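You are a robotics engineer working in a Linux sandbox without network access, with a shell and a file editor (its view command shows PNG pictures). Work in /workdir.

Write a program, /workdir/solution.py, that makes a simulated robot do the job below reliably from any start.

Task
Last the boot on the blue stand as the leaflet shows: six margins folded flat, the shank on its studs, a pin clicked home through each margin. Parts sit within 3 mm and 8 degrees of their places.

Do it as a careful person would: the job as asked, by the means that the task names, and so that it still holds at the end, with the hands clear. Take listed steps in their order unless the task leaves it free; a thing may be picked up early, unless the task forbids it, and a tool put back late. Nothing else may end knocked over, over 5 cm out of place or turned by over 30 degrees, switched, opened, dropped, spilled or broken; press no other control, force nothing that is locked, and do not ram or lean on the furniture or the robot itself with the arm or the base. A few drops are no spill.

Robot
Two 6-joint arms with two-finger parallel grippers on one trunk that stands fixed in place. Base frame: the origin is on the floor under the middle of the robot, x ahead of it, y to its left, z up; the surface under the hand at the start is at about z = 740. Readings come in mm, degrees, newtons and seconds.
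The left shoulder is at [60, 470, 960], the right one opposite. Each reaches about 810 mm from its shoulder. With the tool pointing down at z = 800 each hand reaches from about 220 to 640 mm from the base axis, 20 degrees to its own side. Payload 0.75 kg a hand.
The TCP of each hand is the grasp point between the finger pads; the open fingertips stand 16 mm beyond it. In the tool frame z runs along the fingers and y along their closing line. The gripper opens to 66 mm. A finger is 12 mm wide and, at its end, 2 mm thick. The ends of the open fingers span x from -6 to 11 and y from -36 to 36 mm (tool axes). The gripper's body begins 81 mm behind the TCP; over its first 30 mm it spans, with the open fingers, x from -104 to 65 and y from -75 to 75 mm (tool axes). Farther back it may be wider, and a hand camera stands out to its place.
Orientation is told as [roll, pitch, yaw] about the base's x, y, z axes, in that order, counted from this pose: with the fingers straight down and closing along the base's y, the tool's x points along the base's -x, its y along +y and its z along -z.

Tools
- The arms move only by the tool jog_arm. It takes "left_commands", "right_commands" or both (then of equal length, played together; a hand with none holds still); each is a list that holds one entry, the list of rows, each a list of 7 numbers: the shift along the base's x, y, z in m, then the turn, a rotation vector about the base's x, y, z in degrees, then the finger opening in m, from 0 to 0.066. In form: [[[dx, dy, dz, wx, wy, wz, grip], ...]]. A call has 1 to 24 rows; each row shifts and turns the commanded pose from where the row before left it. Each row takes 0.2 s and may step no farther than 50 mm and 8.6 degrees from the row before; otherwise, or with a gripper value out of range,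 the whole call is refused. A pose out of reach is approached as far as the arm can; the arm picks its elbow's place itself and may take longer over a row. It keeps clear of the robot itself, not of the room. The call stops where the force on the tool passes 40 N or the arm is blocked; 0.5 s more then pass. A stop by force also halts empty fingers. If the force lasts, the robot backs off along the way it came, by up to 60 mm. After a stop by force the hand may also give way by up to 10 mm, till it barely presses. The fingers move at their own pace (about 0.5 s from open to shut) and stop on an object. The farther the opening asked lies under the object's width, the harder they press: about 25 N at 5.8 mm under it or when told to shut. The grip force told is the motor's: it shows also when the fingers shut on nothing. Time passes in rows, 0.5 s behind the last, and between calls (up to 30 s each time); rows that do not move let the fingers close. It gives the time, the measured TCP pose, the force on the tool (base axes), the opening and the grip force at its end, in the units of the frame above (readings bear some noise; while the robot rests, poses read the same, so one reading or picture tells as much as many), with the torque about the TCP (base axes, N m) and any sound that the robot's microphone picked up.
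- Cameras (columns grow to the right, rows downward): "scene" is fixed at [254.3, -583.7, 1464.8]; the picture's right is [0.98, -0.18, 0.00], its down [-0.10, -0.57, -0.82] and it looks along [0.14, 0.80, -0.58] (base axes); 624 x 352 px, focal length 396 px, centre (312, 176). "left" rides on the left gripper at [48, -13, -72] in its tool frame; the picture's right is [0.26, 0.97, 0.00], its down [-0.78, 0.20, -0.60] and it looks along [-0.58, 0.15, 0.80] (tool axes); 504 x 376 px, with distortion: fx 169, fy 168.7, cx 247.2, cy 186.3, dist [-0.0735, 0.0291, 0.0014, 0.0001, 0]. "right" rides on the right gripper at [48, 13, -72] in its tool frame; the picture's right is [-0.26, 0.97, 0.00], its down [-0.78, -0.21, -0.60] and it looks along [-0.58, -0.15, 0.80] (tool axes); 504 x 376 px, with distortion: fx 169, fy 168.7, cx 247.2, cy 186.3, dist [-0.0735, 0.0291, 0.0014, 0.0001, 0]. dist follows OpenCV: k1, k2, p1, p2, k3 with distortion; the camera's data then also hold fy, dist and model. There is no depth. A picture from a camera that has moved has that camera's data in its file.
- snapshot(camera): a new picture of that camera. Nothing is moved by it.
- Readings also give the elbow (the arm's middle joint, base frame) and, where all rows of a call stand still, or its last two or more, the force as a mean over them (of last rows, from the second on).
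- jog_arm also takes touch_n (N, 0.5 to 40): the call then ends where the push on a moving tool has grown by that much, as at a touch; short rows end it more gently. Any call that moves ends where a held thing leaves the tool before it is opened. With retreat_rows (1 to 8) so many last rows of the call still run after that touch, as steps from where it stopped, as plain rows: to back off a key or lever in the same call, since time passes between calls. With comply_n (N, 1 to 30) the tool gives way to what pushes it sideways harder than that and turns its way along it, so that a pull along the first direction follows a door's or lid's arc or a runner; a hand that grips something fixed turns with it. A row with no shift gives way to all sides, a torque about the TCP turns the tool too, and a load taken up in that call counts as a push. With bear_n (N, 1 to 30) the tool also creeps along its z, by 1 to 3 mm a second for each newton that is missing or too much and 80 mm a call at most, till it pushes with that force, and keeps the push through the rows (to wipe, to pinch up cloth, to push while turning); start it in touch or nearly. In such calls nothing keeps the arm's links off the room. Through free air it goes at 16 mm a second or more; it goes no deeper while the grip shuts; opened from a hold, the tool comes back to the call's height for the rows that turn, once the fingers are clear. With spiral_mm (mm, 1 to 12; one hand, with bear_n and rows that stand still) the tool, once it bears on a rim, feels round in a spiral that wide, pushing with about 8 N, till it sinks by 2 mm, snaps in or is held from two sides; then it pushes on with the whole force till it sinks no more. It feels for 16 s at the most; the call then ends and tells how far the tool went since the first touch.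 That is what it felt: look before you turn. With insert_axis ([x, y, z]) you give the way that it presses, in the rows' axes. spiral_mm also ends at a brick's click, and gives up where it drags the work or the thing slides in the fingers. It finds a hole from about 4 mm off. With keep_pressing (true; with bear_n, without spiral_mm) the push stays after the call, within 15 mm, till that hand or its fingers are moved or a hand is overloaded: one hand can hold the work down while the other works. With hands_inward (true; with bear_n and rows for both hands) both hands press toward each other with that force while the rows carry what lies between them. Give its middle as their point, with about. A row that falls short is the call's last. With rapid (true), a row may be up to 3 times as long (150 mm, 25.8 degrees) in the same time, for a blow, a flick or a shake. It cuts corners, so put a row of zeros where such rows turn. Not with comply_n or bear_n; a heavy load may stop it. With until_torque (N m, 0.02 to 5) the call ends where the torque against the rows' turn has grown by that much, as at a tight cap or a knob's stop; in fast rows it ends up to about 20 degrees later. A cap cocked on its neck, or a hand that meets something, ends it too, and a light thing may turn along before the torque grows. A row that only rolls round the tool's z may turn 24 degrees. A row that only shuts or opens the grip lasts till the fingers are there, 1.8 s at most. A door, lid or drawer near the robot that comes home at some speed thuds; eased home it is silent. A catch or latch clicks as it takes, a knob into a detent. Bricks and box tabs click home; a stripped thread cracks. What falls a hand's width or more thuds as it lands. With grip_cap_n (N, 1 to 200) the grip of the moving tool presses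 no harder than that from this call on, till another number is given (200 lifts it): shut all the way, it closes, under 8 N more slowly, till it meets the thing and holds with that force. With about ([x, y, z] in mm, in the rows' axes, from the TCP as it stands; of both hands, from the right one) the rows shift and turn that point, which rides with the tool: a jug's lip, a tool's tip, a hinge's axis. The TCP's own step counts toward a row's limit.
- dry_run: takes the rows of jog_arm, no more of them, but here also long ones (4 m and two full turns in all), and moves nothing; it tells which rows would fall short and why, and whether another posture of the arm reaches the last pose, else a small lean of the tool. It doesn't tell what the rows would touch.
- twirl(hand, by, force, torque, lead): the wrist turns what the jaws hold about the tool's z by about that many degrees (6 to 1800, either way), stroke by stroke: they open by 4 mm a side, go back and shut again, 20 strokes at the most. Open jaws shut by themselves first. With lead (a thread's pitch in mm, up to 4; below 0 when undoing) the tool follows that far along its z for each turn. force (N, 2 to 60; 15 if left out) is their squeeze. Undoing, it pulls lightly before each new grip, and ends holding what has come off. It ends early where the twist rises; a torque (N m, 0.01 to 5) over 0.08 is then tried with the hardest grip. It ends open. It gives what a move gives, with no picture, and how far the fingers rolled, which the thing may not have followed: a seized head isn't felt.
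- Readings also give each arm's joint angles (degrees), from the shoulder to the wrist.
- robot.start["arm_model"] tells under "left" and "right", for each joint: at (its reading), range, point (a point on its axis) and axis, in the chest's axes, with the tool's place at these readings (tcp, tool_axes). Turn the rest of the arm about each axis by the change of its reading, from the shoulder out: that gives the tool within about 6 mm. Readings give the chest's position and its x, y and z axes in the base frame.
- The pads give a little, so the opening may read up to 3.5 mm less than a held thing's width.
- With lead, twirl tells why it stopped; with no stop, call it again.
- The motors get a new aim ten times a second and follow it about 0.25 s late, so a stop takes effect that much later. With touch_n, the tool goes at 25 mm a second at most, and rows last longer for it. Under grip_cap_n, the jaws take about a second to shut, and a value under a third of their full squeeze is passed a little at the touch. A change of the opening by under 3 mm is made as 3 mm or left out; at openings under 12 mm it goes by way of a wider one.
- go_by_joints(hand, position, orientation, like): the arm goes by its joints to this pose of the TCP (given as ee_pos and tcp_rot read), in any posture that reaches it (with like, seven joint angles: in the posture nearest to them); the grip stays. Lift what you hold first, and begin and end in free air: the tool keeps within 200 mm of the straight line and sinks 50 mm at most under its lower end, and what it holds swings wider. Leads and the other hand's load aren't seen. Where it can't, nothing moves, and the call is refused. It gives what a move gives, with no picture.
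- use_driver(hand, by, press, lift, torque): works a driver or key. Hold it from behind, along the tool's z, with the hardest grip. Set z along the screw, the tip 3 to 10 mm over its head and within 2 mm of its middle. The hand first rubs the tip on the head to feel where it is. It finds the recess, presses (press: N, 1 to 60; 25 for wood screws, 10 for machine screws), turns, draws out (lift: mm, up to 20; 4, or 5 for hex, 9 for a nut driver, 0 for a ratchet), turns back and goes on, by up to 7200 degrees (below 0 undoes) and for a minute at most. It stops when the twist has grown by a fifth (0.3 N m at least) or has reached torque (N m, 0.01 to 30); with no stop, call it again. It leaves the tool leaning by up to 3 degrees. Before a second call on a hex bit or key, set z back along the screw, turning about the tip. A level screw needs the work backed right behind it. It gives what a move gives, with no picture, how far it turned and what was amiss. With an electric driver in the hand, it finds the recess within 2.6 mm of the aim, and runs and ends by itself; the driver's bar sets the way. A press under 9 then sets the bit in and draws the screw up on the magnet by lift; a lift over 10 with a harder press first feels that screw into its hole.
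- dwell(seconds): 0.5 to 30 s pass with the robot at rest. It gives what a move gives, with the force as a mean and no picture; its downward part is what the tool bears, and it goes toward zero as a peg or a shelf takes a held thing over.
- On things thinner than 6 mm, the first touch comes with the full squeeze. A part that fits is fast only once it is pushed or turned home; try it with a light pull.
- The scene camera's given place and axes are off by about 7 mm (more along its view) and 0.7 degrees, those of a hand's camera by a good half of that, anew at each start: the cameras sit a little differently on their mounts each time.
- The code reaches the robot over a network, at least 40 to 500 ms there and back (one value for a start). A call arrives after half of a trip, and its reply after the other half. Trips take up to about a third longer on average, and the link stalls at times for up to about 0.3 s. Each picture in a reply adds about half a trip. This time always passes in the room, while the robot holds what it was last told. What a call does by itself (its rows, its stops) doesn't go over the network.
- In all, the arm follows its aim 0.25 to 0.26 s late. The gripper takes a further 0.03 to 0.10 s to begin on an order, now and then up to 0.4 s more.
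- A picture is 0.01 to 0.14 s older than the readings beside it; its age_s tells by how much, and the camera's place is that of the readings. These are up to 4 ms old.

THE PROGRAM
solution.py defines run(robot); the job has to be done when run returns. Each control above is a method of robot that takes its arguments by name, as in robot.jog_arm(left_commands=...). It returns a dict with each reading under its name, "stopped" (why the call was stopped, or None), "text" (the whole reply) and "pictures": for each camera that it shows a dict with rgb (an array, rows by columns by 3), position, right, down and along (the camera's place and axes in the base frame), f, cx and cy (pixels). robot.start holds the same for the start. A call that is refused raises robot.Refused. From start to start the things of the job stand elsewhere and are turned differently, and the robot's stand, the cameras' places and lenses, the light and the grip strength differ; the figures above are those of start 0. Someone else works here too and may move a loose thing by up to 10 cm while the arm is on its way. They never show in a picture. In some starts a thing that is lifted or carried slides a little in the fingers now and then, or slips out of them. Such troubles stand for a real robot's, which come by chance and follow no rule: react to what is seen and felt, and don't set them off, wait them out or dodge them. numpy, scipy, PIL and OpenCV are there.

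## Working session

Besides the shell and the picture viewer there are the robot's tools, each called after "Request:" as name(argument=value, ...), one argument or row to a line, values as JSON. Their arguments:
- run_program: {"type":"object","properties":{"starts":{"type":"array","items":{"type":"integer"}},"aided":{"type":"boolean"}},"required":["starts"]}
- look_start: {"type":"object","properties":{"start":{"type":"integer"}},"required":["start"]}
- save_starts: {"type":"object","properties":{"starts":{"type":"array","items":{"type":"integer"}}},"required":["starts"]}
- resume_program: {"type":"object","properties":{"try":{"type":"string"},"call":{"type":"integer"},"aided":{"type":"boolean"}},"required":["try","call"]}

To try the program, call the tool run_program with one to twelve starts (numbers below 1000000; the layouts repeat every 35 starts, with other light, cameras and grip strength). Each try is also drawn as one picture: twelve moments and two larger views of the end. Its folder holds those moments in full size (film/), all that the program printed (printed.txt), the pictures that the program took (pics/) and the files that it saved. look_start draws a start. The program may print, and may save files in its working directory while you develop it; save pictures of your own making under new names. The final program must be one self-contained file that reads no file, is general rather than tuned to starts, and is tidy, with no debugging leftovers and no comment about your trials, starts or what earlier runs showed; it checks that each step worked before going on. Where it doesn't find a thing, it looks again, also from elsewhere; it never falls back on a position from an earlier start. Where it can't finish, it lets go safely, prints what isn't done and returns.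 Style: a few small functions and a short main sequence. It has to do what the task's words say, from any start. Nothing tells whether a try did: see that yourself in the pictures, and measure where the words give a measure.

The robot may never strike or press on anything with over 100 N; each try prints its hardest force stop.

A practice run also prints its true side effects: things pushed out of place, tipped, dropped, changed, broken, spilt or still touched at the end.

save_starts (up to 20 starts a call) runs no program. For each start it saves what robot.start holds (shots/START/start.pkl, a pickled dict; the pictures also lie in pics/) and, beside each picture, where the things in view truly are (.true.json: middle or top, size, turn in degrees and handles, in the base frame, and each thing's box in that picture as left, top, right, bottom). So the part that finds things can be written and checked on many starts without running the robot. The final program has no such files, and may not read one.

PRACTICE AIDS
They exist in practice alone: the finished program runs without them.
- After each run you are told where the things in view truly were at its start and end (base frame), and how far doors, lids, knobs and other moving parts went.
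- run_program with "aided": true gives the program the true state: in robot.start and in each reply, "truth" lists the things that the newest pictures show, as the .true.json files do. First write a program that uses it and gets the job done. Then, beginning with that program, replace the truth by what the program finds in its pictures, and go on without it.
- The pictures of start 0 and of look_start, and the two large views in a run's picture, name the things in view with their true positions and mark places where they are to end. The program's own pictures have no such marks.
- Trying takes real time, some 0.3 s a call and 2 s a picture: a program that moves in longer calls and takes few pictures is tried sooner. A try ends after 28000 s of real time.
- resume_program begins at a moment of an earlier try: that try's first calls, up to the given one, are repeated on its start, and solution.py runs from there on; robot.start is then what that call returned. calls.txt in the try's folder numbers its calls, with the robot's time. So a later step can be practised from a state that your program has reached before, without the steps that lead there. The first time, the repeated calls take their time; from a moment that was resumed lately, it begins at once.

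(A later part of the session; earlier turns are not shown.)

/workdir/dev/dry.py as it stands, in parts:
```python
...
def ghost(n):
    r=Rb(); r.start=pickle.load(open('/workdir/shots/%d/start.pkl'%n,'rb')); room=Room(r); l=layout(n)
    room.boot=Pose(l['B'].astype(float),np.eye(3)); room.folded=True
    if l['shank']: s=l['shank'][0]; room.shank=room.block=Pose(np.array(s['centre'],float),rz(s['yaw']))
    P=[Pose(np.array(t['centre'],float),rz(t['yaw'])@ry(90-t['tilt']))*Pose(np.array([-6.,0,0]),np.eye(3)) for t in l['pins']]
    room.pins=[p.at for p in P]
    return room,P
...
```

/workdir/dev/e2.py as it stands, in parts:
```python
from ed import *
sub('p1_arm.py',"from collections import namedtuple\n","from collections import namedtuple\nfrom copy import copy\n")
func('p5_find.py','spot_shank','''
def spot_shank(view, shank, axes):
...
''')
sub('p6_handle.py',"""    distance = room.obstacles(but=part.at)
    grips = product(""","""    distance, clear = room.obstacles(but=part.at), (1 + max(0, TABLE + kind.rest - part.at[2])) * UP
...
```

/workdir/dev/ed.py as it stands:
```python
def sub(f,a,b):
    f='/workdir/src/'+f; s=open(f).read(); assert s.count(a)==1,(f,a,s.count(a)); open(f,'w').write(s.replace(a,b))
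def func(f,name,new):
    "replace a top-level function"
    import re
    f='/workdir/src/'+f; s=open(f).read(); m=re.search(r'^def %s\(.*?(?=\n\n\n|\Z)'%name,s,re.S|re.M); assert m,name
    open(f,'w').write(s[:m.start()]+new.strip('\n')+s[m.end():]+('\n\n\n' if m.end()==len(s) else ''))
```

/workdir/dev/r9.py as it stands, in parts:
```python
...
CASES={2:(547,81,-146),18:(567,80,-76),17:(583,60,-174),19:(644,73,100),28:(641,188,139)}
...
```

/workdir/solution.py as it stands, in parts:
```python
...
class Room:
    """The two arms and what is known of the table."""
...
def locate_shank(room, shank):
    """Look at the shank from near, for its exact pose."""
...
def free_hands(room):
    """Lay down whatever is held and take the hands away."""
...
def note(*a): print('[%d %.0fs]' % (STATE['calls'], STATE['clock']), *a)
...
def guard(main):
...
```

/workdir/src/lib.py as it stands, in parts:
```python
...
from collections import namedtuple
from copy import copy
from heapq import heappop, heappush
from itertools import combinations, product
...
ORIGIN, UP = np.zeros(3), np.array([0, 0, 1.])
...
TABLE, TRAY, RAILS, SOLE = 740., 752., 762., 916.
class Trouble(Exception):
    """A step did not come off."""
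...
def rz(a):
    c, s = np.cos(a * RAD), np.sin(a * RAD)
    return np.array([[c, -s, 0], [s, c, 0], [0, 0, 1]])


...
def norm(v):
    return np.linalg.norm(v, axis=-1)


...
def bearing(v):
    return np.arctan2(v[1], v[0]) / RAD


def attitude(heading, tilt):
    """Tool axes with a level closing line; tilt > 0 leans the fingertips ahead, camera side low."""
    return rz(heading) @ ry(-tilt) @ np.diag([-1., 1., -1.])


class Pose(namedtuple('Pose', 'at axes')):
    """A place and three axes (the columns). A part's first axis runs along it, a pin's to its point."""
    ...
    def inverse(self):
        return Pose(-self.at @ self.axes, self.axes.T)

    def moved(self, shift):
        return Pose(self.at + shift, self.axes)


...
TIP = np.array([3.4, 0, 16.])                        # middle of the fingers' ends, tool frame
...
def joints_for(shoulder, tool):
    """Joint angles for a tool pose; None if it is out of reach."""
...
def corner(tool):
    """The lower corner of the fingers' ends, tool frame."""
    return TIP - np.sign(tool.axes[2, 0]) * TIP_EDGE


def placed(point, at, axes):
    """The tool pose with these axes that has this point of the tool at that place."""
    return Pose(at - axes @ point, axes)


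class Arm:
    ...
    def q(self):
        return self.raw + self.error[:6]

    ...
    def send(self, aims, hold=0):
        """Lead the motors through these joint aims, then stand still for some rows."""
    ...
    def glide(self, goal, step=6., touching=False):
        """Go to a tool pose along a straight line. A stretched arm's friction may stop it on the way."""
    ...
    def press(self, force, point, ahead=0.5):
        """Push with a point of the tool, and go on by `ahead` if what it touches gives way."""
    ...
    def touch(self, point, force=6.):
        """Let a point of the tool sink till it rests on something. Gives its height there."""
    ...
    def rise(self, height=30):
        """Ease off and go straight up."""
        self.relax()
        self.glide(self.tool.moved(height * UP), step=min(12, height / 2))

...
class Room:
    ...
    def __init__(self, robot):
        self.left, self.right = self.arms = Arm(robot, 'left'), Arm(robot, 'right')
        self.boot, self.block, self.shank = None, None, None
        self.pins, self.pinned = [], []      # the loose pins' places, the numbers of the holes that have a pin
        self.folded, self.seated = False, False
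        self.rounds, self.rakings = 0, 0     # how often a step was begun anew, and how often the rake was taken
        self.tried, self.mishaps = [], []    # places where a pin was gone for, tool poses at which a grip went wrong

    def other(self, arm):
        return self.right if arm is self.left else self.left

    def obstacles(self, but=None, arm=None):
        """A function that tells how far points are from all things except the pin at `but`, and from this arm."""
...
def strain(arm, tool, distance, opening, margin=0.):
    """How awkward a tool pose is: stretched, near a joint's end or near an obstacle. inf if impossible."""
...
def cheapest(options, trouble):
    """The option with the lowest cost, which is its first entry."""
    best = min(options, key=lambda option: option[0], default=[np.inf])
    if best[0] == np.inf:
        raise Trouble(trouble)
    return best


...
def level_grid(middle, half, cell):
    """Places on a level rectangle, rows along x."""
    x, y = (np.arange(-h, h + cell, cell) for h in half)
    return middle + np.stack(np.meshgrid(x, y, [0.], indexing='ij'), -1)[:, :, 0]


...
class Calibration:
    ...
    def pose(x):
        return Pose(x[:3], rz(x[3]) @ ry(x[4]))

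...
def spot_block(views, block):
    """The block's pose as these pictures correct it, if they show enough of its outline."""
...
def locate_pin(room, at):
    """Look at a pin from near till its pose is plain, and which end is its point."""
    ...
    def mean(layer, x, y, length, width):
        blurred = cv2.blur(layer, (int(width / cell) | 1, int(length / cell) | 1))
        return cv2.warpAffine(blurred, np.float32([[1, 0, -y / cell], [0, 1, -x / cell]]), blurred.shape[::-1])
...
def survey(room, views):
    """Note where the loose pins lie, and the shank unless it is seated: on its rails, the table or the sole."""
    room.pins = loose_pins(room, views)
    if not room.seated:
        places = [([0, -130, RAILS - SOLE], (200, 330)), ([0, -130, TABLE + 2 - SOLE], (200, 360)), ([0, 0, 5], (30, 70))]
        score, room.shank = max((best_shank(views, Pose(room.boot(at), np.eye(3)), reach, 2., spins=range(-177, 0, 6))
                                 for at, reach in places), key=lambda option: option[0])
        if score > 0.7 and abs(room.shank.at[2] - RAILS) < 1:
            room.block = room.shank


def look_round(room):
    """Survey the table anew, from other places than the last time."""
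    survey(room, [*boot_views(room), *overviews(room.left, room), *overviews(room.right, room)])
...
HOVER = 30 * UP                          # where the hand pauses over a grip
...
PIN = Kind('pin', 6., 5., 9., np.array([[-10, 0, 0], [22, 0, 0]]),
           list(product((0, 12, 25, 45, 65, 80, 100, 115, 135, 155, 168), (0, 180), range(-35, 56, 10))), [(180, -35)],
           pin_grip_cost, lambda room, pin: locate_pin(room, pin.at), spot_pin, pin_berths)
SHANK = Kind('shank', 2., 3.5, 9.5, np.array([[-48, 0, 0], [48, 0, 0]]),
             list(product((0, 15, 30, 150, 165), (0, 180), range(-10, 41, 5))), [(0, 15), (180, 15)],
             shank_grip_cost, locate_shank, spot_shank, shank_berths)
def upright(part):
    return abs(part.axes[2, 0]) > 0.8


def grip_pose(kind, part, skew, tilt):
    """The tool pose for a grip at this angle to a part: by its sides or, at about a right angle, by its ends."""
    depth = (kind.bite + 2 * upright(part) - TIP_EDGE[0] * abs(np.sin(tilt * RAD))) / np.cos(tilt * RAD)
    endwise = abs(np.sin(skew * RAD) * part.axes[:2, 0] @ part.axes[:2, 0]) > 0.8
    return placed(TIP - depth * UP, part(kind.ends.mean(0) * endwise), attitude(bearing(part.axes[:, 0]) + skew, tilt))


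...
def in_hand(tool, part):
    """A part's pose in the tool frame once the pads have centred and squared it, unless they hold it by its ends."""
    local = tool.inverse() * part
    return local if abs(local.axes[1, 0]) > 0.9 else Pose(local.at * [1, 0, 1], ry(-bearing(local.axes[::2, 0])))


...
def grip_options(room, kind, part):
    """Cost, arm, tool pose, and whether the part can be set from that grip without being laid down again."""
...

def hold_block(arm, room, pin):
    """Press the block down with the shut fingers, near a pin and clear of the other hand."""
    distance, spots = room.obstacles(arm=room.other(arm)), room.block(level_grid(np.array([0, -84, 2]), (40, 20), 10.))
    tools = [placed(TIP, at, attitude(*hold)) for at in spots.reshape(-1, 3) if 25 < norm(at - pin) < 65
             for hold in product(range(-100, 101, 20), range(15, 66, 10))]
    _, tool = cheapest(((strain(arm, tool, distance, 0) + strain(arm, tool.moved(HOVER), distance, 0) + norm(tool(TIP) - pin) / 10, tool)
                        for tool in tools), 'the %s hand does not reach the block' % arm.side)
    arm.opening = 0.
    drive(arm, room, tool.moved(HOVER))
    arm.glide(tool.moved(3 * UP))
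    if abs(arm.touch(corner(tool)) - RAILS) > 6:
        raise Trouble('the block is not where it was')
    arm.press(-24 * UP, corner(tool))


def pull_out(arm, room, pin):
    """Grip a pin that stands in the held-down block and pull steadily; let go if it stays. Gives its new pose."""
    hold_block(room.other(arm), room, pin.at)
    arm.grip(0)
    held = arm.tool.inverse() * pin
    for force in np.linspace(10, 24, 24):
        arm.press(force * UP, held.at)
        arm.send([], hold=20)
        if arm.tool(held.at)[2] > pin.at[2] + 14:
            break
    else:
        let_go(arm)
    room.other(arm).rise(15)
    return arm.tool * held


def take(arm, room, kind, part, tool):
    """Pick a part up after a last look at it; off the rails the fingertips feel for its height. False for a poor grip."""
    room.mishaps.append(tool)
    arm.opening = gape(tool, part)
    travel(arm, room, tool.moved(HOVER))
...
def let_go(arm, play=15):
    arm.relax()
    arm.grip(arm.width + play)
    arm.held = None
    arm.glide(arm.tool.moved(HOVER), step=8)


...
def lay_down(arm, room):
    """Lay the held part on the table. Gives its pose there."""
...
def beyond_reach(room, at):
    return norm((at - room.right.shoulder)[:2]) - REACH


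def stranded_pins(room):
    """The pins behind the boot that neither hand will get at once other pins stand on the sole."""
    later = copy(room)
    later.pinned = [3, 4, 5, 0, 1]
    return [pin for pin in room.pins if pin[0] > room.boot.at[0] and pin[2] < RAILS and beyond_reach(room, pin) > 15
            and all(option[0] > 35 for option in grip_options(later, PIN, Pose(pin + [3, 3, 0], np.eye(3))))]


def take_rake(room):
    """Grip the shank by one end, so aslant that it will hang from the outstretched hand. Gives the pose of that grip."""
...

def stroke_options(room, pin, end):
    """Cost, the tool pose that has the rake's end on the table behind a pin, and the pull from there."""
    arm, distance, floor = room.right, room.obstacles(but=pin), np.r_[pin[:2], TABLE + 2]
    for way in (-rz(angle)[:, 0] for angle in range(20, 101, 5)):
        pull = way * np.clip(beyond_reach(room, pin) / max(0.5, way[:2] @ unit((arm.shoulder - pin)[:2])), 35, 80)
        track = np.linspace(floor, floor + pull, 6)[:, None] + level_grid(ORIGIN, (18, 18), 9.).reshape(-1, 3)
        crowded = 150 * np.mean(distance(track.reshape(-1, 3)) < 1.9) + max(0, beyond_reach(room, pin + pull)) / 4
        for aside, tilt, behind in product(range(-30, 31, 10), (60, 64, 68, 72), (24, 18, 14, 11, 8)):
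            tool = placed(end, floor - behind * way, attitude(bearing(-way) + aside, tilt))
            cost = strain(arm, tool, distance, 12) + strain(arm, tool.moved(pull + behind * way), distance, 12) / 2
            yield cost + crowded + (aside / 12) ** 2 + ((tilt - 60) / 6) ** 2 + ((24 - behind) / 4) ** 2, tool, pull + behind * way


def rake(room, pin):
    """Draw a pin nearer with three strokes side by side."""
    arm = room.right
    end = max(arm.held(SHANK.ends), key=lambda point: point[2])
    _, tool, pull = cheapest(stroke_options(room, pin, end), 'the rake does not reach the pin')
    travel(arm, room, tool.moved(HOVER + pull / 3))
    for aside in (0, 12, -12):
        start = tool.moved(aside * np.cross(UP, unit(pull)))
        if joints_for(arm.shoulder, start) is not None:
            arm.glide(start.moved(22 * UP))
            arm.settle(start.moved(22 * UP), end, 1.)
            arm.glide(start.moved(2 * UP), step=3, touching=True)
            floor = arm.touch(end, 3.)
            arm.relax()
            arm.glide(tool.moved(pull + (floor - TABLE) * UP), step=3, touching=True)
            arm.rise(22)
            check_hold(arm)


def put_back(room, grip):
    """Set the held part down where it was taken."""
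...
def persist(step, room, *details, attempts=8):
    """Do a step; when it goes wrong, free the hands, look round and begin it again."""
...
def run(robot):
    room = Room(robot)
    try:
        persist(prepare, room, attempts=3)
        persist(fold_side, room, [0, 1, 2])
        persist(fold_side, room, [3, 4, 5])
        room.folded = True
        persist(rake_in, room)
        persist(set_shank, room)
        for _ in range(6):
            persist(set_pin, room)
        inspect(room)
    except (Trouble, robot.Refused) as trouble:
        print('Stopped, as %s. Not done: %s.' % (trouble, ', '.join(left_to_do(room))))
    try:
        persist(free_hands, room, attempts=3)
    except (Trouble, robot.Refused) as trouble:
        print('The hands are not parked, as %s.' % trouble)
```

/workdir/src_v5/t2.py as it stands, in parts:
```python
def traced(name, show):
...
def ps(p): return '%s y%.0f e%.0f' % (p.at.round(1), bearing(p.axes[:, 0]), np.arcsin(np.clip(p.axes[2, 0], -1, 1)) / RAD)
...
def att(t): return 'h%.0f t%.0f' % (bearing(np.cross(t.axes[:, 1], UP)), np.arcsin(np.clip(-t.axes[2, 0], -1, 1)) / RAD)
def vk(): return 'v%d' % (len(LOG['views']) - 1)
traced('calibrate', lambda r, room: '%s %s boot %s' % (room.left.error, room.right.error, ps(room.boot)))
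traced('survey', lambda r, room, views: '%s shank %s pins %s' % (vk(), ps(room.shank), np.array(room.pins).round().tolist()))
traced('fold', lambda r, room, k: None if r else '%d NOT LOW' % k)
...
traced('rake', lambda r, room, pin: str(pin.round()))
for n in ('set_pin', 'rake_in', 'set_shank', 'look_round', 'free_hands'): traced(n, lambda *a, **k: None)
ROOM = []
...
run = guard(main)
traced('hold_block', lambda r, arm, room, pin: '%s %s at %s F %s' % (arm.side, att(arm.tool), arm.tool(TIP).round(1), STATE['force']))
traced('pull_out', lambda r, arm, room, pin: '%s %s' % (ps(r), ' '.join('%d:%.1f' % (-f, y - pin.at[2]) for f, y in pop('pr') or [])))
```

```bash
cd /workdir/dev && python - <<'E'
from ed import *
func('p6_handle.py','hold_block','''
def leverage(room, spot, pin):
    """The share of a push at this spot that keeps the block from tipping when the pin is pulled."""
    held, pulled = (np.r_[at[:2] + [52, 120], [52, 30] - at[:2]] for at in room.block.inverse()([spot, pin]))
    return (held / pulled.clip(1)).min()


def hold_block(arm, room, pin):
    """Press the block down with the shut fingers, near a pin and clear of the other hand."""
    distance, spots = room.obstacles(arm=room.other(arm)), room.block(level_grid(np.array([0, -82, 2]), (42, 28), 7.))
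    tools = [placed(TIP, at, attitude(*hold)) for at in spots.reshape(-1, 3) if norm(at - pin) > 20 and leverage(room, at, pin) > 0.45
             for hold in product(range(-100, 101, 20), range(15, 66, 10))]
    _, tool = cheapest(((strain(arm, tool, distance, 0) + strain(arm, tool.moved(HOVER), distance, 0)
                         + 6 / leverage(room, tool(TIP), pin) ** 2, tool) for tool in tools),
                       'the %s hand does not reach the block' % arm.side)
    arm.opening = 0.
    drive(arm, room, tool.moved(HOVER))
    arm.glide(tool.moved(3 * UP))
    if abs(arm.touch(corner(tool)) - RAILS) > 6:
        raise Trouble('the block is not where it was')
    arm.press(-27 * UP, corner(tool))
''')
func('p6_handle.py','pull_out','''
def pull_out(arm, room, pin):
    """Grip a pin that stands in the held-down block and pull steadily; let go if it stays or the block tips. Gives its new pose."""
    helper = room.other(arm)
    hold_block(helper, room, pin.at)
    arm.grip(0)
    held, level = arm.tool.inverse() * pin, helper.tool(TIP)[2]
    for force in np.linspace(10, 24, 24):
        arm.press(force * UP, held.at)
        helper.send([], hold=20)
        arm.send([], hold=1)
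        tipped, risen = helper.tool(TIP)[2] > level + 4, arm.tool(held.at)[2] > pin.at[2] + 16
        if tipped or risen:
            break
    if tipped or not risen:
        arm.touch(held.at, 4.)
        let_go(arm)
    helper.rise(15)
    return arm.tool * held
''')
func('p6_handle.py','stranded_pins','''
def far_pins(room):
    """The pins on the table behind the boot that lie at the end of the right hand's reach, or beyond it."""
    return [pin for pin in room.pins if pin[0] > room.boot.at[0] + 55 and pin[2] < TRAY and beyond_reach(room, pin) > -25]
''')
func('p6_handle.py','stroke_options','''
def stroke_options(room, pin, end):
    """Cost, the tool pose that has the rake's end on the table behind a pin, and the pull from there."""
    arm, distance, floor = room.right, room.obstacles(but=pin), np.r_[pin[:2], TABLE + 2]

    def outcome(pull):
        track = np.linspace(floor, floor + pull, 6)[:, None] + level_grid(ORIGIN, (18, 18), 6.).reshape(-1, 3)
        crowded = np.mean(distance(track.reshape(-1, 3)).reshape(6, -1) < 1.9, 1)
        return 150 * crowded.mean() + 60 * crowded[-1] + max(0, beyond_reach(room, pin + pull)) / 4 + norm(pull) / 100
    for way in (-rz(angle)[:, 0] for angle in range(20, 111, 5)):
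        pull = min((way * length for length in range(40, 111, 10)), key=outcome)
        worth = outcome(pull)
        for aside, tilt, behind in product(range(-30, 31, 10), (60, 64, 68, 72), (24, 18, 14, 11, 8)):
            tool = placed(end, floor - behind * way, attitude(bearing(-way) + aside, tilt))
            cost = strain(arm, tool, distance, 12) + strain(arm, tool.moved(pull + behind * way), distance, 12) / 2
            yield cost + worth + (aside / 12) ** 2 + ((tilt - 60) / 6) ** 2 + ((24 - behind) / 4) ** 2, tool, pull + behind * way
''')
sub('p6_handle.py','''    """Draw a pin nearer with three strokes side by side."""
    arm = room.right
''','''    """Draw a pin nearer with three strokes side by side, as far as there is room for them."""
    arm, distance = room.right, room.obstacles(but=pin)
''')
sub('p6_handle.py','''        if joints_for(arm.shoulder, start) is not None:
''','''        clear = distance(np.linspace(start(end), tool(end) + pull, 12)).min() > 1.9
        if aside == 0 or clear and joints_for(arm.shoulder, start) is not None:
''')
func('p6_handle.py','rake_in','''
def gather(room):
    """Lay the far pins nearer, while the shank is still free to rake in those that no hand gets."""
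    while room.gatherings < 12 and far_pins(room):
        room.gatherings += 1
        pin = locate_pin(room, far_pins(room)[0])
        cost, arm, tool, _ = min(grip_options(room, PIN, pin), key=lambda option: option[0], default=[np.inf] * 4)
        if cost > 35:
            grip = take_rake(room)
            rake(room, pin.at)
            put_back(room, grip)
            look_round(room)
        elif take(arm, room, PIN, pin, tool):
            lay_down(arm, room)
''')
sub('p2_room.py','''        self.rounds, self.rakings = 0, 0     # how often a step was begun anew, and how often the rake was taken''',
'''        self.rounds, self.gatherings = 0, 0  # how often a step was begun anew, and how often a far pin was gone for''')
sub('p7_job.py','persist(rake_in, room)','persist(gather, room)')
sub('p1_arm.py','from copy import copy\n','')
sub('p5_find.py','''            room.block = room.shank
''','''            room.block = room.shank
    room.block = room.block and spot_block(views, room.block)
''')
sub('t2.py',"'rake_in'","'gather'")
sub('t2.py',"'%s shank %s pins %s' % (vk(), ps(room.shank),","'%s shank %s block %s pins %s' % (vk(), ps(room.shank), room.block and ps(room.block),")
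sub('t2.py',"'%s %s at %s F %s' % (arm.side, att(arm.tool),","'%s %s lever %.2f at %s F %s' % (arm.side, att(arm.tool), leverage(room, arm.tool(TIP), pin),")
sub('t2.py',"traced('pull_out', lambda r, arm, room, pin: '%s %s' % (ps(r),","traced('pull_out', lambda r, arm, room, pin: '%s open %.0f %s' % (ps(r), arm.opening,")
E
cd .. && ./mk.sh src/t2.py && grep -n 'copy(' src/p*.py; cd dev && cat > r19.py <<'E'
from dry import *
from copy import copy
import lib
for n in (17,29):
    room,P=ghost(n); room.seated=True
    for p in P:
        if not upright(p): continue
        print(n,p.at.round(),room.block.inverse()(p.at).round()); room.pins=[p.at]
        for c,arm,tool,ready in sorted(grip_options(room,PIN,p),key=lambda o:o[0])[:6]:
            arm.raw=joints_for(arm.shoulder,tool); arm.width=26; h=room.other(arm); t=time.time()
            got=[]
            def drive(a,r,t): got.append(t); raise Trouble('x')
            lib.drive=drive
            try: hold_block(h,room,p.at)
            except Trouble as e: pass
            s='none'
            if got: t_=got[0].moved(-HOVER); s='%s local %s lever %.2f strain %.1f'%(att(t_),room.block.inverse()(t_(TIP)).round(),leverage(room,t_(TIP),p.at),strain(h,t_,room.obstacles(arm=arm),0))
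            print('  %s%s %s %.1f ->'%(arm.side[0],'!'*ready,att(tool),c),s,'%.1fs'%(time.time()-t))
E
python r19.py; cat > r20.py <<'E'
from r9 import *
CASES[117]=(579,19,90)
for n in (2,18,17,117,19):
    x,y,a=CASES[n]; room,P=ghost(n%100); p=Pose(np.array([x,y,746.]),rz(a))*Pose(np.array([-6.,0,0]),np.eye(3))
    room.pins=[q for q in room.pins if q[0]<540]+[p.at]
    arm=room.right; sh=room.shank
    o=min(grip_options(room,PIN,p),key=lambda o:o[0],default=None); print(n,far_pins(room),o and (o[0],o[1].side,att(o[2])))
    tools = [grip_pose(SHANK, sh, half, -42).moved(39 * rz(half) @ sh.axes[:, 0] - 3 * UP) for half in (0, 180)]
    c,tool=cheapest(((strain(arm, tool.moved(6 * UP), room.obstacles(), 26), tool) for tool in tools),'x'); held=in_hand(tool,sh)
    end=max(held(SHANK.ends),key=lambda p:p[2]); t=time.time()
    O=sorted(stroke_options(room,p.at,end),key=lambda o:o[0])
    print('  ',[('%.0f'%c,att(t_),'behind %.0f'%norm((t_(end)-p.at)[:2]),(t_(end)+pull).round()[:2]) for c,t_,pull in O[:3]],time.time()-t)
E
python r20.py
```

```text
src/p1_arm.py:195:                self.aim = self.raw.copy()
src/p3_see.py:13:        self.arm, self.raw, rgb = arm, arm.raw.copy(), np.asarray(picture['rgb'], np.float32)
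17 [492.  10. 770.] [-30. -51.   8.]
  l! h-7 t45 1.1 -> h100 t55 local [  7. -54.   2.] lever 0.55 strain 0.5 0.7s
  l! h-22 t55 1.3 -> h80 t55 local [ -7. -54.   2.] lever 0.72 strain 0.6 0.7s
  l! h-7 t55 1.4 -> h100 t55 local [  0. -54.   2.] lever 0.63 strain 0.8 0.7s
  l! h-22 t45 2.0 -> h100 t55 local [ -7. -54.   2.] lever 0.72 strain 1.0 0.7s
  l! h-7 t35 2.3 -> h100 t55 local [ 14. -54.   2.] lever 0.46 strain 0.4 0.7s
  l! h8 t55 4.5 -> h100 t65 local [ 14. -54.   2.] lever 0.46 strain 2.9 0.7s
29 [340.  49. 770.] [  31. -103.    8.]
  l! h-97 t35 0.7 -> h100 t65 local [ 35. -54.   2.] lever 0.63 strain 2.6 1.1s
  l! h-22 t35 0.8 -> h100 t65 local [ 35. -82.   2.] lever 0.81 strain 2.6 1.2s
  l! h-22 t45 0.9 -> h100 t55 local [ 35. -82.   2.] lever 0.81 strain 0.2 1.1s
  l! h-7 t35 1.0 -> h100 t65 local [ 35. -75.   2.] lever 0.79 strain 2.6 1.1s
  l! h-112 t35 1.1 -> h100 t65 local [ 42. -54.   2.] lever 0.48 strain 2.6 1.1s
  l! h-7 t45 1.2 -> h100 t55 local [ 35. -75.   2.] lever 0.79 strain 0.1 1.2s
2 [array([551.97,  84.36, 746.  ])] None
   [('9', 'h75 t72', 'behind 24', array([534.,  17.])), ('9', 'h75 t68', 'behind 18', array([534.,  17.])), ('9', 'h70 t72', 'behind 24', array([531.,  28.]))] 0.8382275104522705
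18 [array([565.55,  85.82, 746.  ])] None
   [('9', 'h70 t68', 'behind 18', array([538.,  11.])), ('10', 'h70 t72', 'behind 24', array([552.,   7.])), ('10', 'h70 t68', 'behind 24', array([538.,  11.]))] 0.7918920516967773
17 [array([588.97,  60.63, 746.  ])] (np.float64(inf), 'left', 'h6 t55')
   [('15', 'h70 t68', 'behind 24', array([608., -48.])), ('16', 'h70 t64', 'behind 24', array([608., -48.])), ('17', 'h70 t72', 'behind 24', array([608., -48.]))] 0.8232161998748779
117 [array([579.,  13., 746.])] (np.float64(48.47580080352142), 'right', 'h25 t45')
   [('30', 'h75 t64', 'behind 24', array([602., -74.])), ('31', 'h75 t60', 'behind 24', array([602., -74.])), ('31', 'h75 t68', 'behind 24', array([602., -74.]))] 0.9310505390167236
19 [array([645.04,  67.09, 746.  ])] None
   [('34', 'h55 t72', 'behind 18', array([617., -39.])), ('34', 'h55 t72', 'behind 14', array([603., -24.])), ('35', 'h55 t72', 'behind 14', array([617., -39.]))] 0.5512466430664062
```

```bash
cd /workdir/dev && python - <<'E'
from ed import *
sub('p6_handle.py','np.array([0, -82, 2]), (42, 28), 7.','np.array([0, -86, 2]), (42, 28), 7.')
E
cd .. && cat mk.sh && cat > src/t4.py <<'E'
def move_away(room, kind, part):
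    _, arm, tool, ready = cheapest(grip_options(room, kind, part), 'no hand gets a grip on the %s' % kind.name)
    if take(arm, room, kind, part, tool):
        return lay_down(arm, room)
def clear_shank(room):
    if not move_away(room, SHANK, locate_shank(room, room.shank)): raise Trouble('no shank')
    room.seated = True
def clear_block(room):
    for _ in range(8):
        high = [p for p in room.pins if p[2] > TRAY - 1]
        if not high:
            look_round(room)
            if not [p for p in room.pins if p[2] > TRAY - 1]: return
            continue
        move_away(room, PIN, locate_pin(room, min(high, key=lambda p: p[0])))
def main(robot):
    room = Room(robot)
    persist(prepare, room, attempts=3)
    persist(gather, room, attempts=4)
    persist(clear_shank, room, attempts=3)
    persist(clear_block, room, attempts=3)
    free_hands(room); note('DONE')
run = guard(main)
E
./mk.sh src/t2.py src/t4.py && tail -5 solution.py
```

```text
#!/bin/sh
cd /workdir && cat src/p[0-9]*.py > src/lib.py && cat src/lib.py src/dbg.py "$@" > solution.py && python -c "import ast;ast.parse(open('solution.py').read())"
    persist(gather, room, attempts=4)
    persist(clear_shank, room, attempts=3)
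    persist(clear_block, room, attempts=3)
    free_hands(room); note('DONE')
run = guard(main)
```

Request:
run_program(
  starts=[192,227,262,297,332,168,238,273,169,239,194,177],
  aided=true,
)

```text
start 192: the program ran to its end; ended at 687 s after 338 calls; force stops 0; side effects: none; picture: runs/035_start192/film.png
truly, at the start (base frame, mm): steel shank middle [543.0, -20.0, 762.0], turned -90.0 degrees; red lasting pin middle [356.0, 180.0, 746.0], turned -88.0 degrees; red lasting pin middle [583.0, 60.0, 746.0], turned -174.0 degrees; red lasting pin middle [496.0, -178.0, 746.0], turned -78.0 degrees; red lasting pin middle [509.0, -60.0, 752.0], turned 171.0 degrees; red lasting pin middle [492.0, 10.0, 764.0], turned 173.0 degrees; red lasting pin middle [467.0, -123.0, 746.0], turned 179.0 degrees; near ball margin middle [474.0, 171.0, 926.0], turned to 77.9 degrees (shut 0.0, open 80.0); near waist margin middle [480.0, 224.0, 926.0], turned to 75.9 degrees (shut 0.0, open 80.0); near heel margin middle [484.0, 277.0, 926.0], turned to 77.1 degrees (shut 0.0, open 80.0); far ball margin middle [550.0, 171.0, 926.0], turned to 76.6 degrees (shut 0.0, open 80.0); far waist margin middle [546.0, 224.0, 926.0], turned to 74.1 degrees (shut 0.0, open 80.0); far heel margin middle [542.0, 277.0, 926.0], turned to 74.5 degrees (shut 0.0, open 80.0); pin block middle [498.0, -20.0, 750.0], turned -90.0 degrees
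truly, at the end (base frame, mm): steel shank middle [548.0, -21.0, 762.0], turned -70.0 degrees; red lasting pin middle [356.0, 180.0, 746.0], turned -88.0 degrees; red lasting pin middle [651.0, 44.0, 746.0], turned 1.0 degrees; red lasting pin middle [496.0, -178.0, 746.0], turned -78.0 degrees; red lasting pin middle [503.0, -63.0, 752.0], turned 173.0 degrees; red lasting pin middle [486.0, 5.0, 764.0], turned 172.0 degrees; red lasting pin middle [467.0, -123.0, 746.0], turned 179.0 degrees; pin block middle [492.0, -26.0, 750.0], turned -91.0 degrees; lasting leaflet middle [762.0, 36.0, 873.0], turned -96.0 degrees; orange heel lift middle [510.0, -270.0, 744.0], turned -88.0 degrees; far ball margin middle [550.0, 171.0, 926.0], turned to 76.6 degrees (shut 0.0, open 80.0); black top piece middle [598.0, -270.0, 744.0], turned -98.0 degrees; near ball margin middle [474.0, 171.0, 926.0], turned to 77.9 degrees (shut 0.0, open 80.0); far waist margin middle [546.0, 224.0, 926.0], turned to 74.1 degrees (shut 0.0, open 80.0); near waist margin middle [480.0, 224.0, 926.0], turned to 75.9 degrees (shut 0.0, open 80.0); near heel margin middle [484.0, 277.0, 926.0], turned to 77.1 degrees (shut 0.0, open 80.0)
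truly, parts that move: near ball margin turns from 0 (shut) to 80 (open) degrees: 77.9 at the start, 77.9 to 77.9 on the way, 77.9 at the end; near waist margin turns from 0 (shut) to 80 (open) degrees: 75.9 at the start, 75.9 to 75.9 on the way, 75.9 at the end; near heel margin turns from 0 (shut) to 80 (open) degrees: 77.1 at the start, 77.1 to 77.1 on the way, 77.1 at the end; far ball margin turns from 0 (shut) to 80 (open) degrees: 76.6 at the start, 76.6 to 76.6 on the way, 76.6 at the end; far waist margin turns from 0 (shut) to 80 (open) degrees: 74.1 at the start, 74.1 to 74.1 on the way, 74.1 at the end; far heel margin turns from 0 (shut) to 80 (open) degrees: 74.5 at the start, 74.5 to 74.5 on the way, 74.5 at the end
 grip = take_rake(room)
  File "solution.py", line 1258, in take_rake
    _, tool = cheapest(((strain(arm, tool.moved(6 * UP), distance, 26), tool) for tool in tools), 'the shank cannot serve as a rake')
              ~~~~~~~~^^^^^^^^^^^^^^^^^^^^^^^^^^^^^^^^^^^^^^^^^^^^^^^^^^^^^^^^^^^^^^^^^^^^^^^^^^^^^^^^^^^^^^^^^^^^^^^^^^^^^^^^^^^^^^^
  File "solution.py", line 1618, in g
    try: r = f(*a, **k)
             ~^^^^^^^^^
  File "solution.py", line 387, in cheapest
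    raise Trouble(trouble)
<run_path>.Trouble: the shank cannot serve as a rake

[338 687s] END real 528 s, cpu 47 s, 107 pictures

start 227: the program ran to its end; ended at 741 s after 341 calls; force stops 0; side effects: none; picture: runs/035_start227/film.png
truly, at the start (base frame, mm): steel shank middle [543.0, -20.0, 762.0], turned -90.0 degrees; red lasting pin middle [356.0, 180.0, 746.0], turned -88.0 degrees; red lasting pin middle [583.0, 60.0, 746.0], turned -174.0 degrees; red lasting pin middle [496.0, -178.0, 746.0], turned -78.0 degrees; red lasting pin middle [509.0, -60.0, 752.0], turned 171.0 degrees; red lasting pin middle [492.0, 10.0, 764.0], turned 173.0 degrees; red lasting pin middle [467.0, -123.0, 746.0], turned 179.0 degrees; near ball margin middle [474.0, 171.0, 926.0], turned to 77.9 degrees (shut 0.0, open 80.0); near waist margin middle [480.0, 224.0, 926.0], turned to 75.9 degrees (shut 0.0, open 80.0); near heel margin middle [484.0, 277.0, 926.0], turned to 77.1 degrees (shut 0.0, open 80.0); far ball margin middle [550.0, 171.0, 926.0], turned to 76.6 degrees (shut 0.0, open 80.0); far waist margin middle [546.0, 224.0, 926.0], turned to 74.1 degrees (shut 0.0, open 80.0); far heel margin middle [542.0, 277.0, 926.0], turned to 74.5 degrees (shut 0.0, open 80.0); pin block middle [498.0, -20.0, 750.0], turned -90.0 degrees; orange heel lift middle [510.0, -270.0, 744.0], turned -88.0 degrees; brown heel lift middle [419.0, -360.0, 744.0], turned -100.0 degrees
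truly, at the end (base frame, mm): steel shank middle [513.0, -24.0, 762.0], turned -143.0 degrees; red lasting pin middle [356.0, 180.0, 746.0], turned -88.0 degrees; red lasting pin middle [625.0, 34.0, 746.0], turned 0.0 degrees; red lasting pin middle [496.0, -178.0, 746.0], turned -78.0 degrees; red lasting pin middle [460.0, -37.0, 752.0], turned 82.0 degrees; red lasting pin middle [479.0, 41.0, 764.0], turned 144.0 degrees; red lasting pin middle [467.0, -123.0, 746.0], turned 179.0 degrees; pin block middle [469.0, 12.0, 750.0], turned -119.0 degrees; far ball margin middle [550.0, 171.0, 926.0], turned to 76.6 degrees (shut 0.0, open 80.0); near ball margin middle [474.0, 171.0, 926.0], turned to 77.9 degrees (shut 0.0, open 80.0); orange heel lift middle [510.0, -270.0, 744.0], turned -88.0 degrees; lasting leaflet middle [762.0, 36.0, 873.0], turned -96.0 degrees; black top piece middle [598.0, -270.0, 744.0], turned -98.0 degrees; far waist margin middle [546.0, 224.0, 926.0], turned to 74.1 degrees (shut 0.0, open 80.0); near waist margin middle [480.0, 224.0, 926.0], turned to 75.9 degrees (shut 0.0, open 80.0); near heel margin middle [484.0, 277.0, 926.0], turned to 77.1 degrees (shut 0.0, open 80.0)
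truly, parts that move: near ball margin turns from 0 (shut) to 80 (open) degrees: 77.9 at the start, 77.9 to 77.9 on the way, 77.9 at the end; near waist margin turns from 0 (shut) to 80 (open) degrees: 75.9 at the start, 75.9 to 75.9 on the way, 75.9 at the end; near heel margin turns from 0 (shut) to 80 (open) degrees: 77.1 at the start, 77.1 to 77.1 on the way, 77.1 at the end; far ball margin turns from 0 (shut) to 80 (open) degrees: 76.6 at the start, 76.6 to 76.6 on the way, 76.6 at the end; far waist margin turns from 0 (shut) to 80 (open) degrees: 74.1 at the start, 74.1 to 74.1 on the way, 74.1 at the end; far heel margin turns from 0 (shut) to 80 (open) degrees: 74.5 at the start, 74.5 to 74.5 on the way, 74.5 at the end
 grip = take_rake(room)
  File "solution.py", line 1258, in take_rake
    _, tool = cheapest(((strain(arm, tool.moved(6 * UP), distance, 26), tool) for tool in tools), 'the shank cannot serve as a rake')
              ~~~~~~~~^^^^^^^^^^^^^^^^^^^^^^^^^^^^^^^^^^^^^^^^^^^^^^^^^^^^^^^^^^^^^^^^^^^^^^^^^^^^^^^^^^^^^^^^^^^^^^^^^^^^^^^^^^^^^^^
  File "solution.py", line 1618, in g
    try: r = f(*a, **k)
             ~^^^^^^^^^
  File "solution.py", line 387, in cheapest
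    raise Trouble(trouble)
<run_path>.Trouble: the shank cannot serve as a rake

[341 740s] END real 552 s, cpu 46 s, 103 pictures

start 262: the program ran to its end; ended at 1597 s after 765 calls; force stops 0; side effects: none; picture: runs/035_start262/film.png
truly, at the start (base frame, mm): steel shank middle [543.0, -20.0, 762.0], turned -90.0 degrees; red lasting pin middle [356.0, 180.0, 746.0], turned -88.0 degrees; red lasting pin middle [583.0, 60.0, 746.0], turned -174.0 degrees; red lasting pin middle [496.0, -178.0, 746.0], turned -78.0 degrees; red lasting pin middle [509.0, -60.0, 752.0], turned 171.0 degrees; red lasting pin middle [492.0, 10.0, 764.0], turned 173.0 degrees; red lasting pin middle [467.0, -123.0, 746.0], turned 179.0 degrees; near ball margin middle [474.0, 171.0, 926.0], turned to 77.9 degrees (shut 0.0, open 80.0); near waist margin middle [480.0, 224.0, 926.0], turned to 75.9 degrees (shut 0.0, open 80.0); near heel margin middle [484.0, 277.0, 926.0], turned to 77.1 degrees (shut 0.0, open 80.0); far ball margin middle [550.0, 171.0, 926.0], turned to 76.6 degrees (shut 0.0, open 80.0); far waist margin middle [546.0, 224.0, 926.0], turned to 74.1 degrees (shut 0.0, open 80.0); far heel margin middle [542.0, 277.0, 926.0], turned to 74.5 degrees (shut 0.0, open 80.0); pin block middle [498.0, -20.0, 750.0], turned -90.0 degrees; orange heel lift middle [510.0, -270.0, 744.0], turned -88.0 degrees; brown heel lift middle [419.0, -360.0, 744.0], turned -100.0 degrees
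truly, at the end (base frame, mm): steel shank middle [395.0, 93.0, 742.0], turned -160.0 degrees; red lasting pin middle [356.0, 180.0, 746.0], turned -88.0 degrees; red lasting pin middle [359.0, -89.0, 746.0], turned 169.0 degrees; red lasting pin middle [496.0, -178.0, 746.0], turned -78.0 degrees; red lasting pin middle [401.0, 96.0, 751.0], turned -70.0 degrees; red lasting pin middle [414.0, 150.0, 746.0], turned -167.0 degrees; red lasting pin middle [453.0, -188.0, 746.0], turned 76.0 degrees; near heel margin middle [484.0, 277.0, 926.0], turned to 77.1 degrees (shut 0.0, open 80.0); press bar middle [388.0, -545.0, 746.0], turned -90.0 degrees; near waist margin middle [480.0, 224.0, 926.0], turned to 75.9 degrees (shut 0.0, open 80.0); brown heel lift middle [419.0, -360.0, 744.0], turned -100.0 degrees; far heel margin middle [542.0, 277.0, 926.0], turned to 74.5 degrees (shut 0.0, open 80.0); near ball margin middle [474.0, 171.0, 926.0], turned to 77.9 degrees (shut 0.0, open 80.0); far waist margin middle [546.0, 224.0, 926.0], turned to 74.1 degrees (shut 0.0, open 80.0); orange flannel middle [454.0, 609.0, 759.0], its own corners [[369.0, 605.0, 741.0], [462.0, 541.0, 742.0], [558.0, 608.0, 742.0], [392.0, 697.0, 745.0]], 30% lying open; orange heel lift middle [419.0, -730.0, 744.0], turned -83.0 degrees
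truly, parts that move: near ball margin turns from 0 (shut) to 80 (open) degrees: 77.9 at the start, 77.9 to 77.9 on the way, 77.9 at the end; near waist margin turns from 0 (shut) to 80 (open) degrees: 75.9 at the start, 75.9 to 75.9 on the way, 75.9 at the end; near heel margin turns from 0 (shut) to 80 (open) degrees: 77.1 at the start, 77.1 to 77.1 on the way, 77.1 at the end; far ball margin turns from 0 (shut) to 80 (open) degrees: 76.6 at the start, 76.6 to 76.6 on the way, 76.6 at the end; far waist margin turns from 0 (shut) to 80 (open) degrees: 74.1 at the start, 74.1 to 74.1 on the way, 74.1 at the end; far heel margin turns from 0 (shut) to 80 (open) degrees: 74.5 at the start, 74.5 to 74.5 on the way, 74.5 at the end
t90
[710 1499s] spot_pin v162 by [-0.2 -0.3  0. ] 
[721 1512s]   touch left [740.3, 740.2]
[724 1516s] take left h-141 t5 w12.0 held [ 2.8 -0.  10.4] a-5 TRUE [402.0, 66.0, 751.0] y-50.0 t90
[728 1524s]   touch left [740.6, 740.5]
[731 1528s] lay_down left h-160 t5 [395.1  96.4 746. ] y20 e0
[760 1585s] survey v175 shank [515.7 -24.9 762. ] y-93 e0 block [531.6 -32.1 762. ] y-90 e0 pins [[411.0, 158.0, 746.0], [394.0, 96.0, 751.0], [495.0, -170.0, 746.0], [458.0, -186.0, 746.0], [359.0, -82.0, 746.0], [353.0, 188.0, 745.0]]
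[765 1597s] DONE
[765 1597s] END real 1092 s, cpu 63 s, 176 pictures

start 297: the program ran to its end; ended at 703 s after 365 calls; force stops 0; side effects: none; picture: runs/035_start297/film.png
truly, at the start (base frame, mm): steel shank middle [543.0, -20.0, 762.0], turned -90.0 degrees; red lasting pin middle [356.0, 180.0, 746.0], turned -88.0 degrees; red lasting pin middle [583.0, 60.0, 746.0], turned -174.0 degrees; red lasting pin middle [496.0, -178.0, 746.0], turned -78.0 degrees; red lasting pin middle [509.0, -60.0, 752.0], turned 171.0 degrees; red lasting pin middle [492.0, 10.0, 764.0], turned 173.0 degrees; red lasting pin middle [467.0, -123.0, 746.0], turned 179.0 degrees; near ball margin middle [474.0, 171.0, 926.0], turned to 77.9 degrees (shut 0.0, open 80.0); near waist margin middle [480.0, 224.0, 926.0], turned to 75.9 degrees (shut 0.0, open 80.0); near heel margin middle [484.0, 277.0, 926.0], turned to 77.1 degrees (shut 0.0, open 80.0); far ball margin middle [550.0, 171.0, 926.0], turned to 76.6 degrees (shut 0.0, open 80.0); far waist margin middle [546.0, 224.0, 926.0], turned to 74.1 degrees (shut 0.0, open 80.0); far heel margin middle [542.0, 277.0, 926.0], turned to 74.5 degrees (shut 0.0, open 80.0); pin block middle [498.0, -20.0, 750.0], turned -90.0 degrees
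truly, at the end (base frame, mm): steel shank middle [399.0, 57.0, 742.0], turned -101.0 degrees; red lasting pin middle [356.0, 180.0, 746.0], turned -88.0 degrees; red lasting pin middle [413.0, -147.0, 746.0], turned -66.0 degrees; red lasting pin middle [496.0, -178.0, 746.0], turned -78.0 degrees; red lasting pin middle [357.0, -92.0, 746.0], turned -7.0 degrees; red lasting pin middle [402.0, 65.0, 751.0], turned 110.0 degrees; red lasting pin middle [467.0, -123.0, 746.0], turned 179.0 degrees; near heel margin middle [484.0, 277.0, 926.0], turned to 77.1 degrees (shut 0.0, open 80.0); press bar middle [388.0, -545.0, 746.0], turned -90.0 degrees; near waist margin middle [480.0, 224.0, 926.0], turned to 75.9 degrees (shut 0.0, open 80.0); brown heel lift middle [419.0, -360.0, 744.0], turned -100.0 degrees; far heel margin middle [542.0, 277.0, 926.0], turned to 74.5 degrees (shut 0.0, open 80.0); near ball margin middle [474.0, 171.0, 926.0], turned to 77.9 degrees (shut 0.0, open 80.0); far waist margin middle [546.0, 224.0, 926.0], turned to 74.1 degrees (shut 0.0, open 80.0); orange heel lift middle [419.0, -730.0, 744.0], turned -83.0 degrees; orange heel lift middle [510.0, -270.0, 744.0], turned -88.0 degrees
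truly, parts that move: near ball margin turns from 0 (shut) to 80 (open) degrees: 77.9 at the start, 77.9 to 77.9 on the way, 77.9 at the end; near waist margin turns from 0 (shut) to 80 (open) degrees: 75.9 at the start, 75.9 to 75.9 on the way, 75.9 at the end; near heel margin turns from 0 (shut) to 80 (open) degrees: 77.1 at the start, 77.1 to 77.1 on the way, 77.1 at the end; far ball margin turns from 0 (shut) to 80 (open) degrees: 76.6 at the start, 76.6 to 76.6 on the way, 76.6 at the end; far waist margin turns from 0 (shut) to 80 (open) degrees: 74.1 at the start, 74.1 to 74.1 on the way, 74.1 at the end; far heel margin turns from 0 (shut) to 80 (open) degrees: 74.5 at the start, 74.5 to 74.5 on the way, 74.5 at the end
[306 600s] spot_pin v56 by [-0.   0.3  0. ] 
[319 613s]   touch right [745.3, 744.8, 745.1]
[322 617s] take right h-2 t25 w30.3 held [ 8.5 -8.7  9.1] a146 TRUE [506.0, -62.0, 752.0] y172.0 t91
[327 631s]   touch right [743.0, 742.9]
[330 634s] lay_down right h-179 t35 [359.9 -84.  746. ] y-100 e0
[360 692s] survey v69 shank [538.  -29.4 762. ] y-93 e0 block [540.1 -23.6 762. ] y-92 e0 pins [[394.0, 63.0, 750.0], [493.0, -173.0, 746.0], [471.0, -124.0, 745.0], [405.0, -150.0, 746.0], [356.0, -87.0, 746.0], [353.0, 185.0, 746.0]]
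[365 703s] DONE
[365 703s] END real 561 s, cpu 30 s, 70 pictures

start 332: the program ran to its end; ended at 999 s after 500 calls; force stops 0; side effects: none; picture: runs/035_start332/film.png
truly, at the start (base frame, mm): steel shank middle [543.0, -20.0, 762.0], turned -90.0 degrees; red lasting pin middle [356.0, 180.0, 746.0], turned -88.0 degrees; red lasting pin middle [583.0, 60.0, 746.0], turned -174.0 degrees; red lasting pin middle [496.0, -178.0, 746.0], turned -78.0 degrees; red lasting pin middle [509.0, -59.0, 752.0], turned 171.0 degrees; red lasting pin middle [492.0, 10.0, 764.0], turned 173.0 degrees; red lasting pin middle [467.0, -123.0, 746.0], turned 179.0 degrees; near ball margin middle [474.0, 171.0, 926.0], turned to 77.9 degrees (shut 0.0, open 80.0); near waist margin middle [480.0, 224.0, 926.0], turned to 75.9 degrees (shut 0.0, open 80.0); near heel margin middle [484.0, 277.0, 926.0], turned to 77.1 degrees (shut 0.0, open 80.0); far ball margin middle [550.0, 171.0, 926.0], turned to 76.6 degrees (shut 0.0, open 80.0); far waist margin middle [546.0, 224.0, 926.0], turned to 74.1 degrees (shut 0.0, open 80.0); far heel margin middle [542.0, 277.0, 926.0], turned to 74.5 degrees (shut 0.0, open 80.0); pin block middle [498.0, -20.0, 750.0], turned -90.0 degrees; brown heel lift middle [419.0, -360.0, 744.0], turned -100.0 degrees; orange heel lift middle [510.0, -270.0, 744.0], turned -88.0 degrees
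truly, at the end (base frame, mm): steel shank middle [366.0, -49.0, 742.0], turned -62.0 degrees; red lasting pin middle [356.0, 180.0, 746.0], turned -88.0 degrees; red lasting pin middle [401.0, 132.0, 746.0], turned -50.0 degrees; red lasting pin middle [496.0, -178.0, 746.0], turned -78.0 degrees; red lasting pin middle [466.0, -117.0, 746.0], turned 60.0 degrees; red lasting pin middle [408.0, -87.0, 746.0], turned -127.0 degrees; red lasting pin middle [467.0, -136.0, 746.0], turned -92.0 degrees; near heel margin middle [484.0, 277.0, 926.0], turned to 77.1 degrees (shut 0.0, open 80.0); press bar middle [388.0, -545.0, 746.0], turned -90.0 degrees; near waist margin middle [480.0, 224.0, 926.0], turned to 75.9 degrees (shut 0.0, open 80.0); brown heel lift middle [419.0, -360.0, 744.0], turned -100.0 degrees; near ball margin middle [474.0, 171.0, 926.0], turned to 77.9 degrees (shut 0.0, open 80.0); far waist margin middle [546.0, 224.0, 926.0], turned to 74.1 degrees (shut 0.0, open 80.0); orange flannel middle [454.0, 610.0, 759.0], its own corners [[368.0, 605.0, 741.0], [462.0, 541.0, 742.0], [558.0, 608.0, 742.0], [391.0, 697.0, 745.0]], 30% lying open; far ball margin middle [550.0, 171.0, 926.0], turned to 76.6 degrees (shut 0.0, open 80.0); orange heel lift middle [420.0, -730.0, 744.0], turned -83.0 degrees
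truly, parts that move: near ball margin turns from 0 (shut) to 80 (open) degrees: 77.9 at the start, 77.9 to 77.9 on the way, 77.9 at the end; near waist margin turns from 0 (shut) to 80 (open) degrees: 75.9 at the start, 75.9 to 75.9 on the way, 75.9 at the end; near heel margin turns from 0 (shut) to 80 (open) degrees: 77.1 at the start, 77.1 to 77.1 on the way, 77.1 at the end; far ball margin turns from 0 (shut) to 80 (open) degrees: 76.6 at the start, 76.6 to 76.6 on the way, 76.6 at the end; far waist margin turns from 0 (shut) to 80 (open) degrees: 74.1 at the start, 74.1 to 74.1 on the way, 74.1 at the end; far heel margin turns from 0 (shut) to 80 (open) degrees: 74.5 at the start, 74.5 to 74.5 on the way, 74.5 at the end
.5 12:5.3 12:7.1 13:8.1 14:8.7 14:9.7 15:10.3 15:11.1 16:11.6 17:12.5 17:13.2 18:14.0 19:14.8
[456 909s] take right h79 t55 w10.4 held [2.2 0.  9. ] a35 TRUE [477.0, 41.0, 764.0] y143.0 t0
[463 928s]   touch right [744.3, 744.0]
[466 932s] lay_down right h140 t-35 [395.8 -76.2 746. ] y-40 e0
[495 988s] survey v104 shank [505.9  -8.6 762. ] y-117 e0 block [503.7 -12.9 762. ] y-121 e0 pins [[494.0, -171.0, 746.0], [403.0, -82.0, 745.0], [354.0, 187.0, 747.0], [394.0, 130.0, 747.0], [472.0, -134.0, 745.0], [460.0, -113.0, 747.0]]
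[500 999s] DONE
[500 999s] END real 756 s, cpu 46 s, 105 pictures

start 168: the program ran to its end; ended at 690 s after 345 calls; force stops 0; side effects: none; picture: runs/035_start168/film.png
truly, at the start (base frame, mm): steel shank middle [493.0, -20.0, 762.0], turned -90.0 degrees; red lasting pin middle [640.0, 189.0, 746.0], turned 139.0 degrees; red lasting pin middle [579.0, -52.0, 746.0], turned 180.0 degrees; red lasting pin middle [293.0, -52.0, 746.0], turned -97.0 degrees; red lasting pin middle [555.0, 67.0, 746.0], turned -35.0 degrees; red lasting pin middle [458.0, 11.0, 752.0], turned -27.0 degrees; red lasting pin middle [309.0, 31.0, 746.0], turned 5.0 degrees; near ball margin middle [424.0, 171.0, 926.0], turned to 77.9 degrees (shut 0.0, open 80.0); near waist margin middle [430.0, 224.0, 926.0], turned to 75.9 degrees (shut 0.0, open 80.0); near heel margin middle [434.0, 277.0, 926.0], turned to 77.1 degrees (shut 0.0, open 80.0); far ball margin middle [500.0, 171.0, 926.0], turned to 76.6 degrees (shut 0.0, open 80.0); far waist margin middle [496.0, 224.0, 926.0], turned to 74.1 degrees (shut 0.0, open 80.0); far heel margin middle [492.0, 277.0, 926.0], turned to 74.5 degrees (shut 0.0, open 80.0); pin block middle [448.0, -20.0, 750.0], turned -90.0 degrees; orange heel lift middle [460.0, -270.0, 744.0], turned -88.0 degrees
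truly, at the end (base frame, mm): steel shank middle [319.0, 129.0, 742.0], turned -121.0 degrees; red lasting pin middle [347.0, 88.0, 746.0], turned -169.0 degrees; red lasting pin middle [293.0, -52.0, 746.0], turned -97.0 degrees; red lasting pin middle [353.0, -122.0, 746.0], turned -169.0 degrees; red lasting pin middle [351.0, 220.0, 746.0], turned -161.0 degrees; red lasting pin middle [309.0, 31.0, 746.0], turned 5.0 degrees; near heel margin middle [434.0, 277.0, 926.0], turned to 77.1 degrees (shut 0.0, open 80.0); press bar middle [338.0, -545.0, 746.0], turned -90.0 degrees; near waist margin middle [430.0, 224.0, 926.0], turned to 75.9 degrees (shut 0.0, open 80.0); brown heel lift middle [369.0, -360.0, 744.0], turned -100.0 degrees; far waist margin middle [496.0, 224.0, 926.0], turned to 74.1 degrees (shut 0.0, open 80.0); near ball margin middle [424.0, 171.0, 926.0], turned to 77.9 degrees (shut 0.0, open 80.0); orange flannel middle [404.0, 610.0, 759.0], its own corners [[318.0, 605.0, 741.0], [412.0, 541.0, 742.0], [508.0, 608.0, 742.0], [341.0, 697.0, 745.0]], 30% lying open; orange heel lift middle [460.0, -270.0, 744.0], turned -88.0 degrees; orange heel lift middle [370.0, -730.0, 744.0], turned -83.0 degrees; cream heel lift middle [550.0, -360.0, 744.0], turned -100.0 degrees
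truly, parts that move: near ball margin turns from 0 (shut) to 80 (open) degrees: 77.9 at the start, 77.9 to 77.9 on the way, 77.9 at the end; near waist margin turns from 0 (shut) to 80 (open) degrees: 75.9 at the start, 75.9 to 75.9 on the way, 75.9 at the end; near heel margin turns from 0 (shut) to 80 (open) degrees: 77.1 at the start, 77.1 to 77.1 on the way, 77.1 at the end; far ball margin turns from 0 (shut) to 80 (open) degrees: 76.6 at the start, 76.6 to 76.6 on the way, 76.6 at the end; far waist margin turns from 0 (shut) to 80 (open) degrees: 74.1 at the start, 74.1 to 74.1 on the way, 74.1 at the end; far heel margin turns from 0 (shut) to 80 (open) degrees: 74.5 at the start, 74.5 to 74.5 on the way, 74.5 at the end
s a grip on the pin)
[292 592s] spot_pin v59 by [-0.5  1.7  0. ] 
[301 602s]   touch left [751.4, 751.3]
[304 607s] take left h-4 t25 w21.1 held [1.  6.3 9.8] a-26 TRUE [457.0, 10.0, 752.0] y-26.0 t90
[308 616s]   touch left [745.6, 745.5]
[311 621s] lay_down left h40 t26 [352.9 231.7 746. ] y-74 e0
[340 678s] survey v72 shank [496.3 -19.3 762. ] y-87 e0 block [494.3 -20.4 762. ] y-90 e0 pins [[350.0, 93.0, 746.0], [356.0, -117.0, 748.0], [298.0, -47.0, 748.0], [307.0, 29.0, 747.0], [354.0, 224.0, 746.0], [352.0, 303.0, 746.0]]
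[345 690s] DONE
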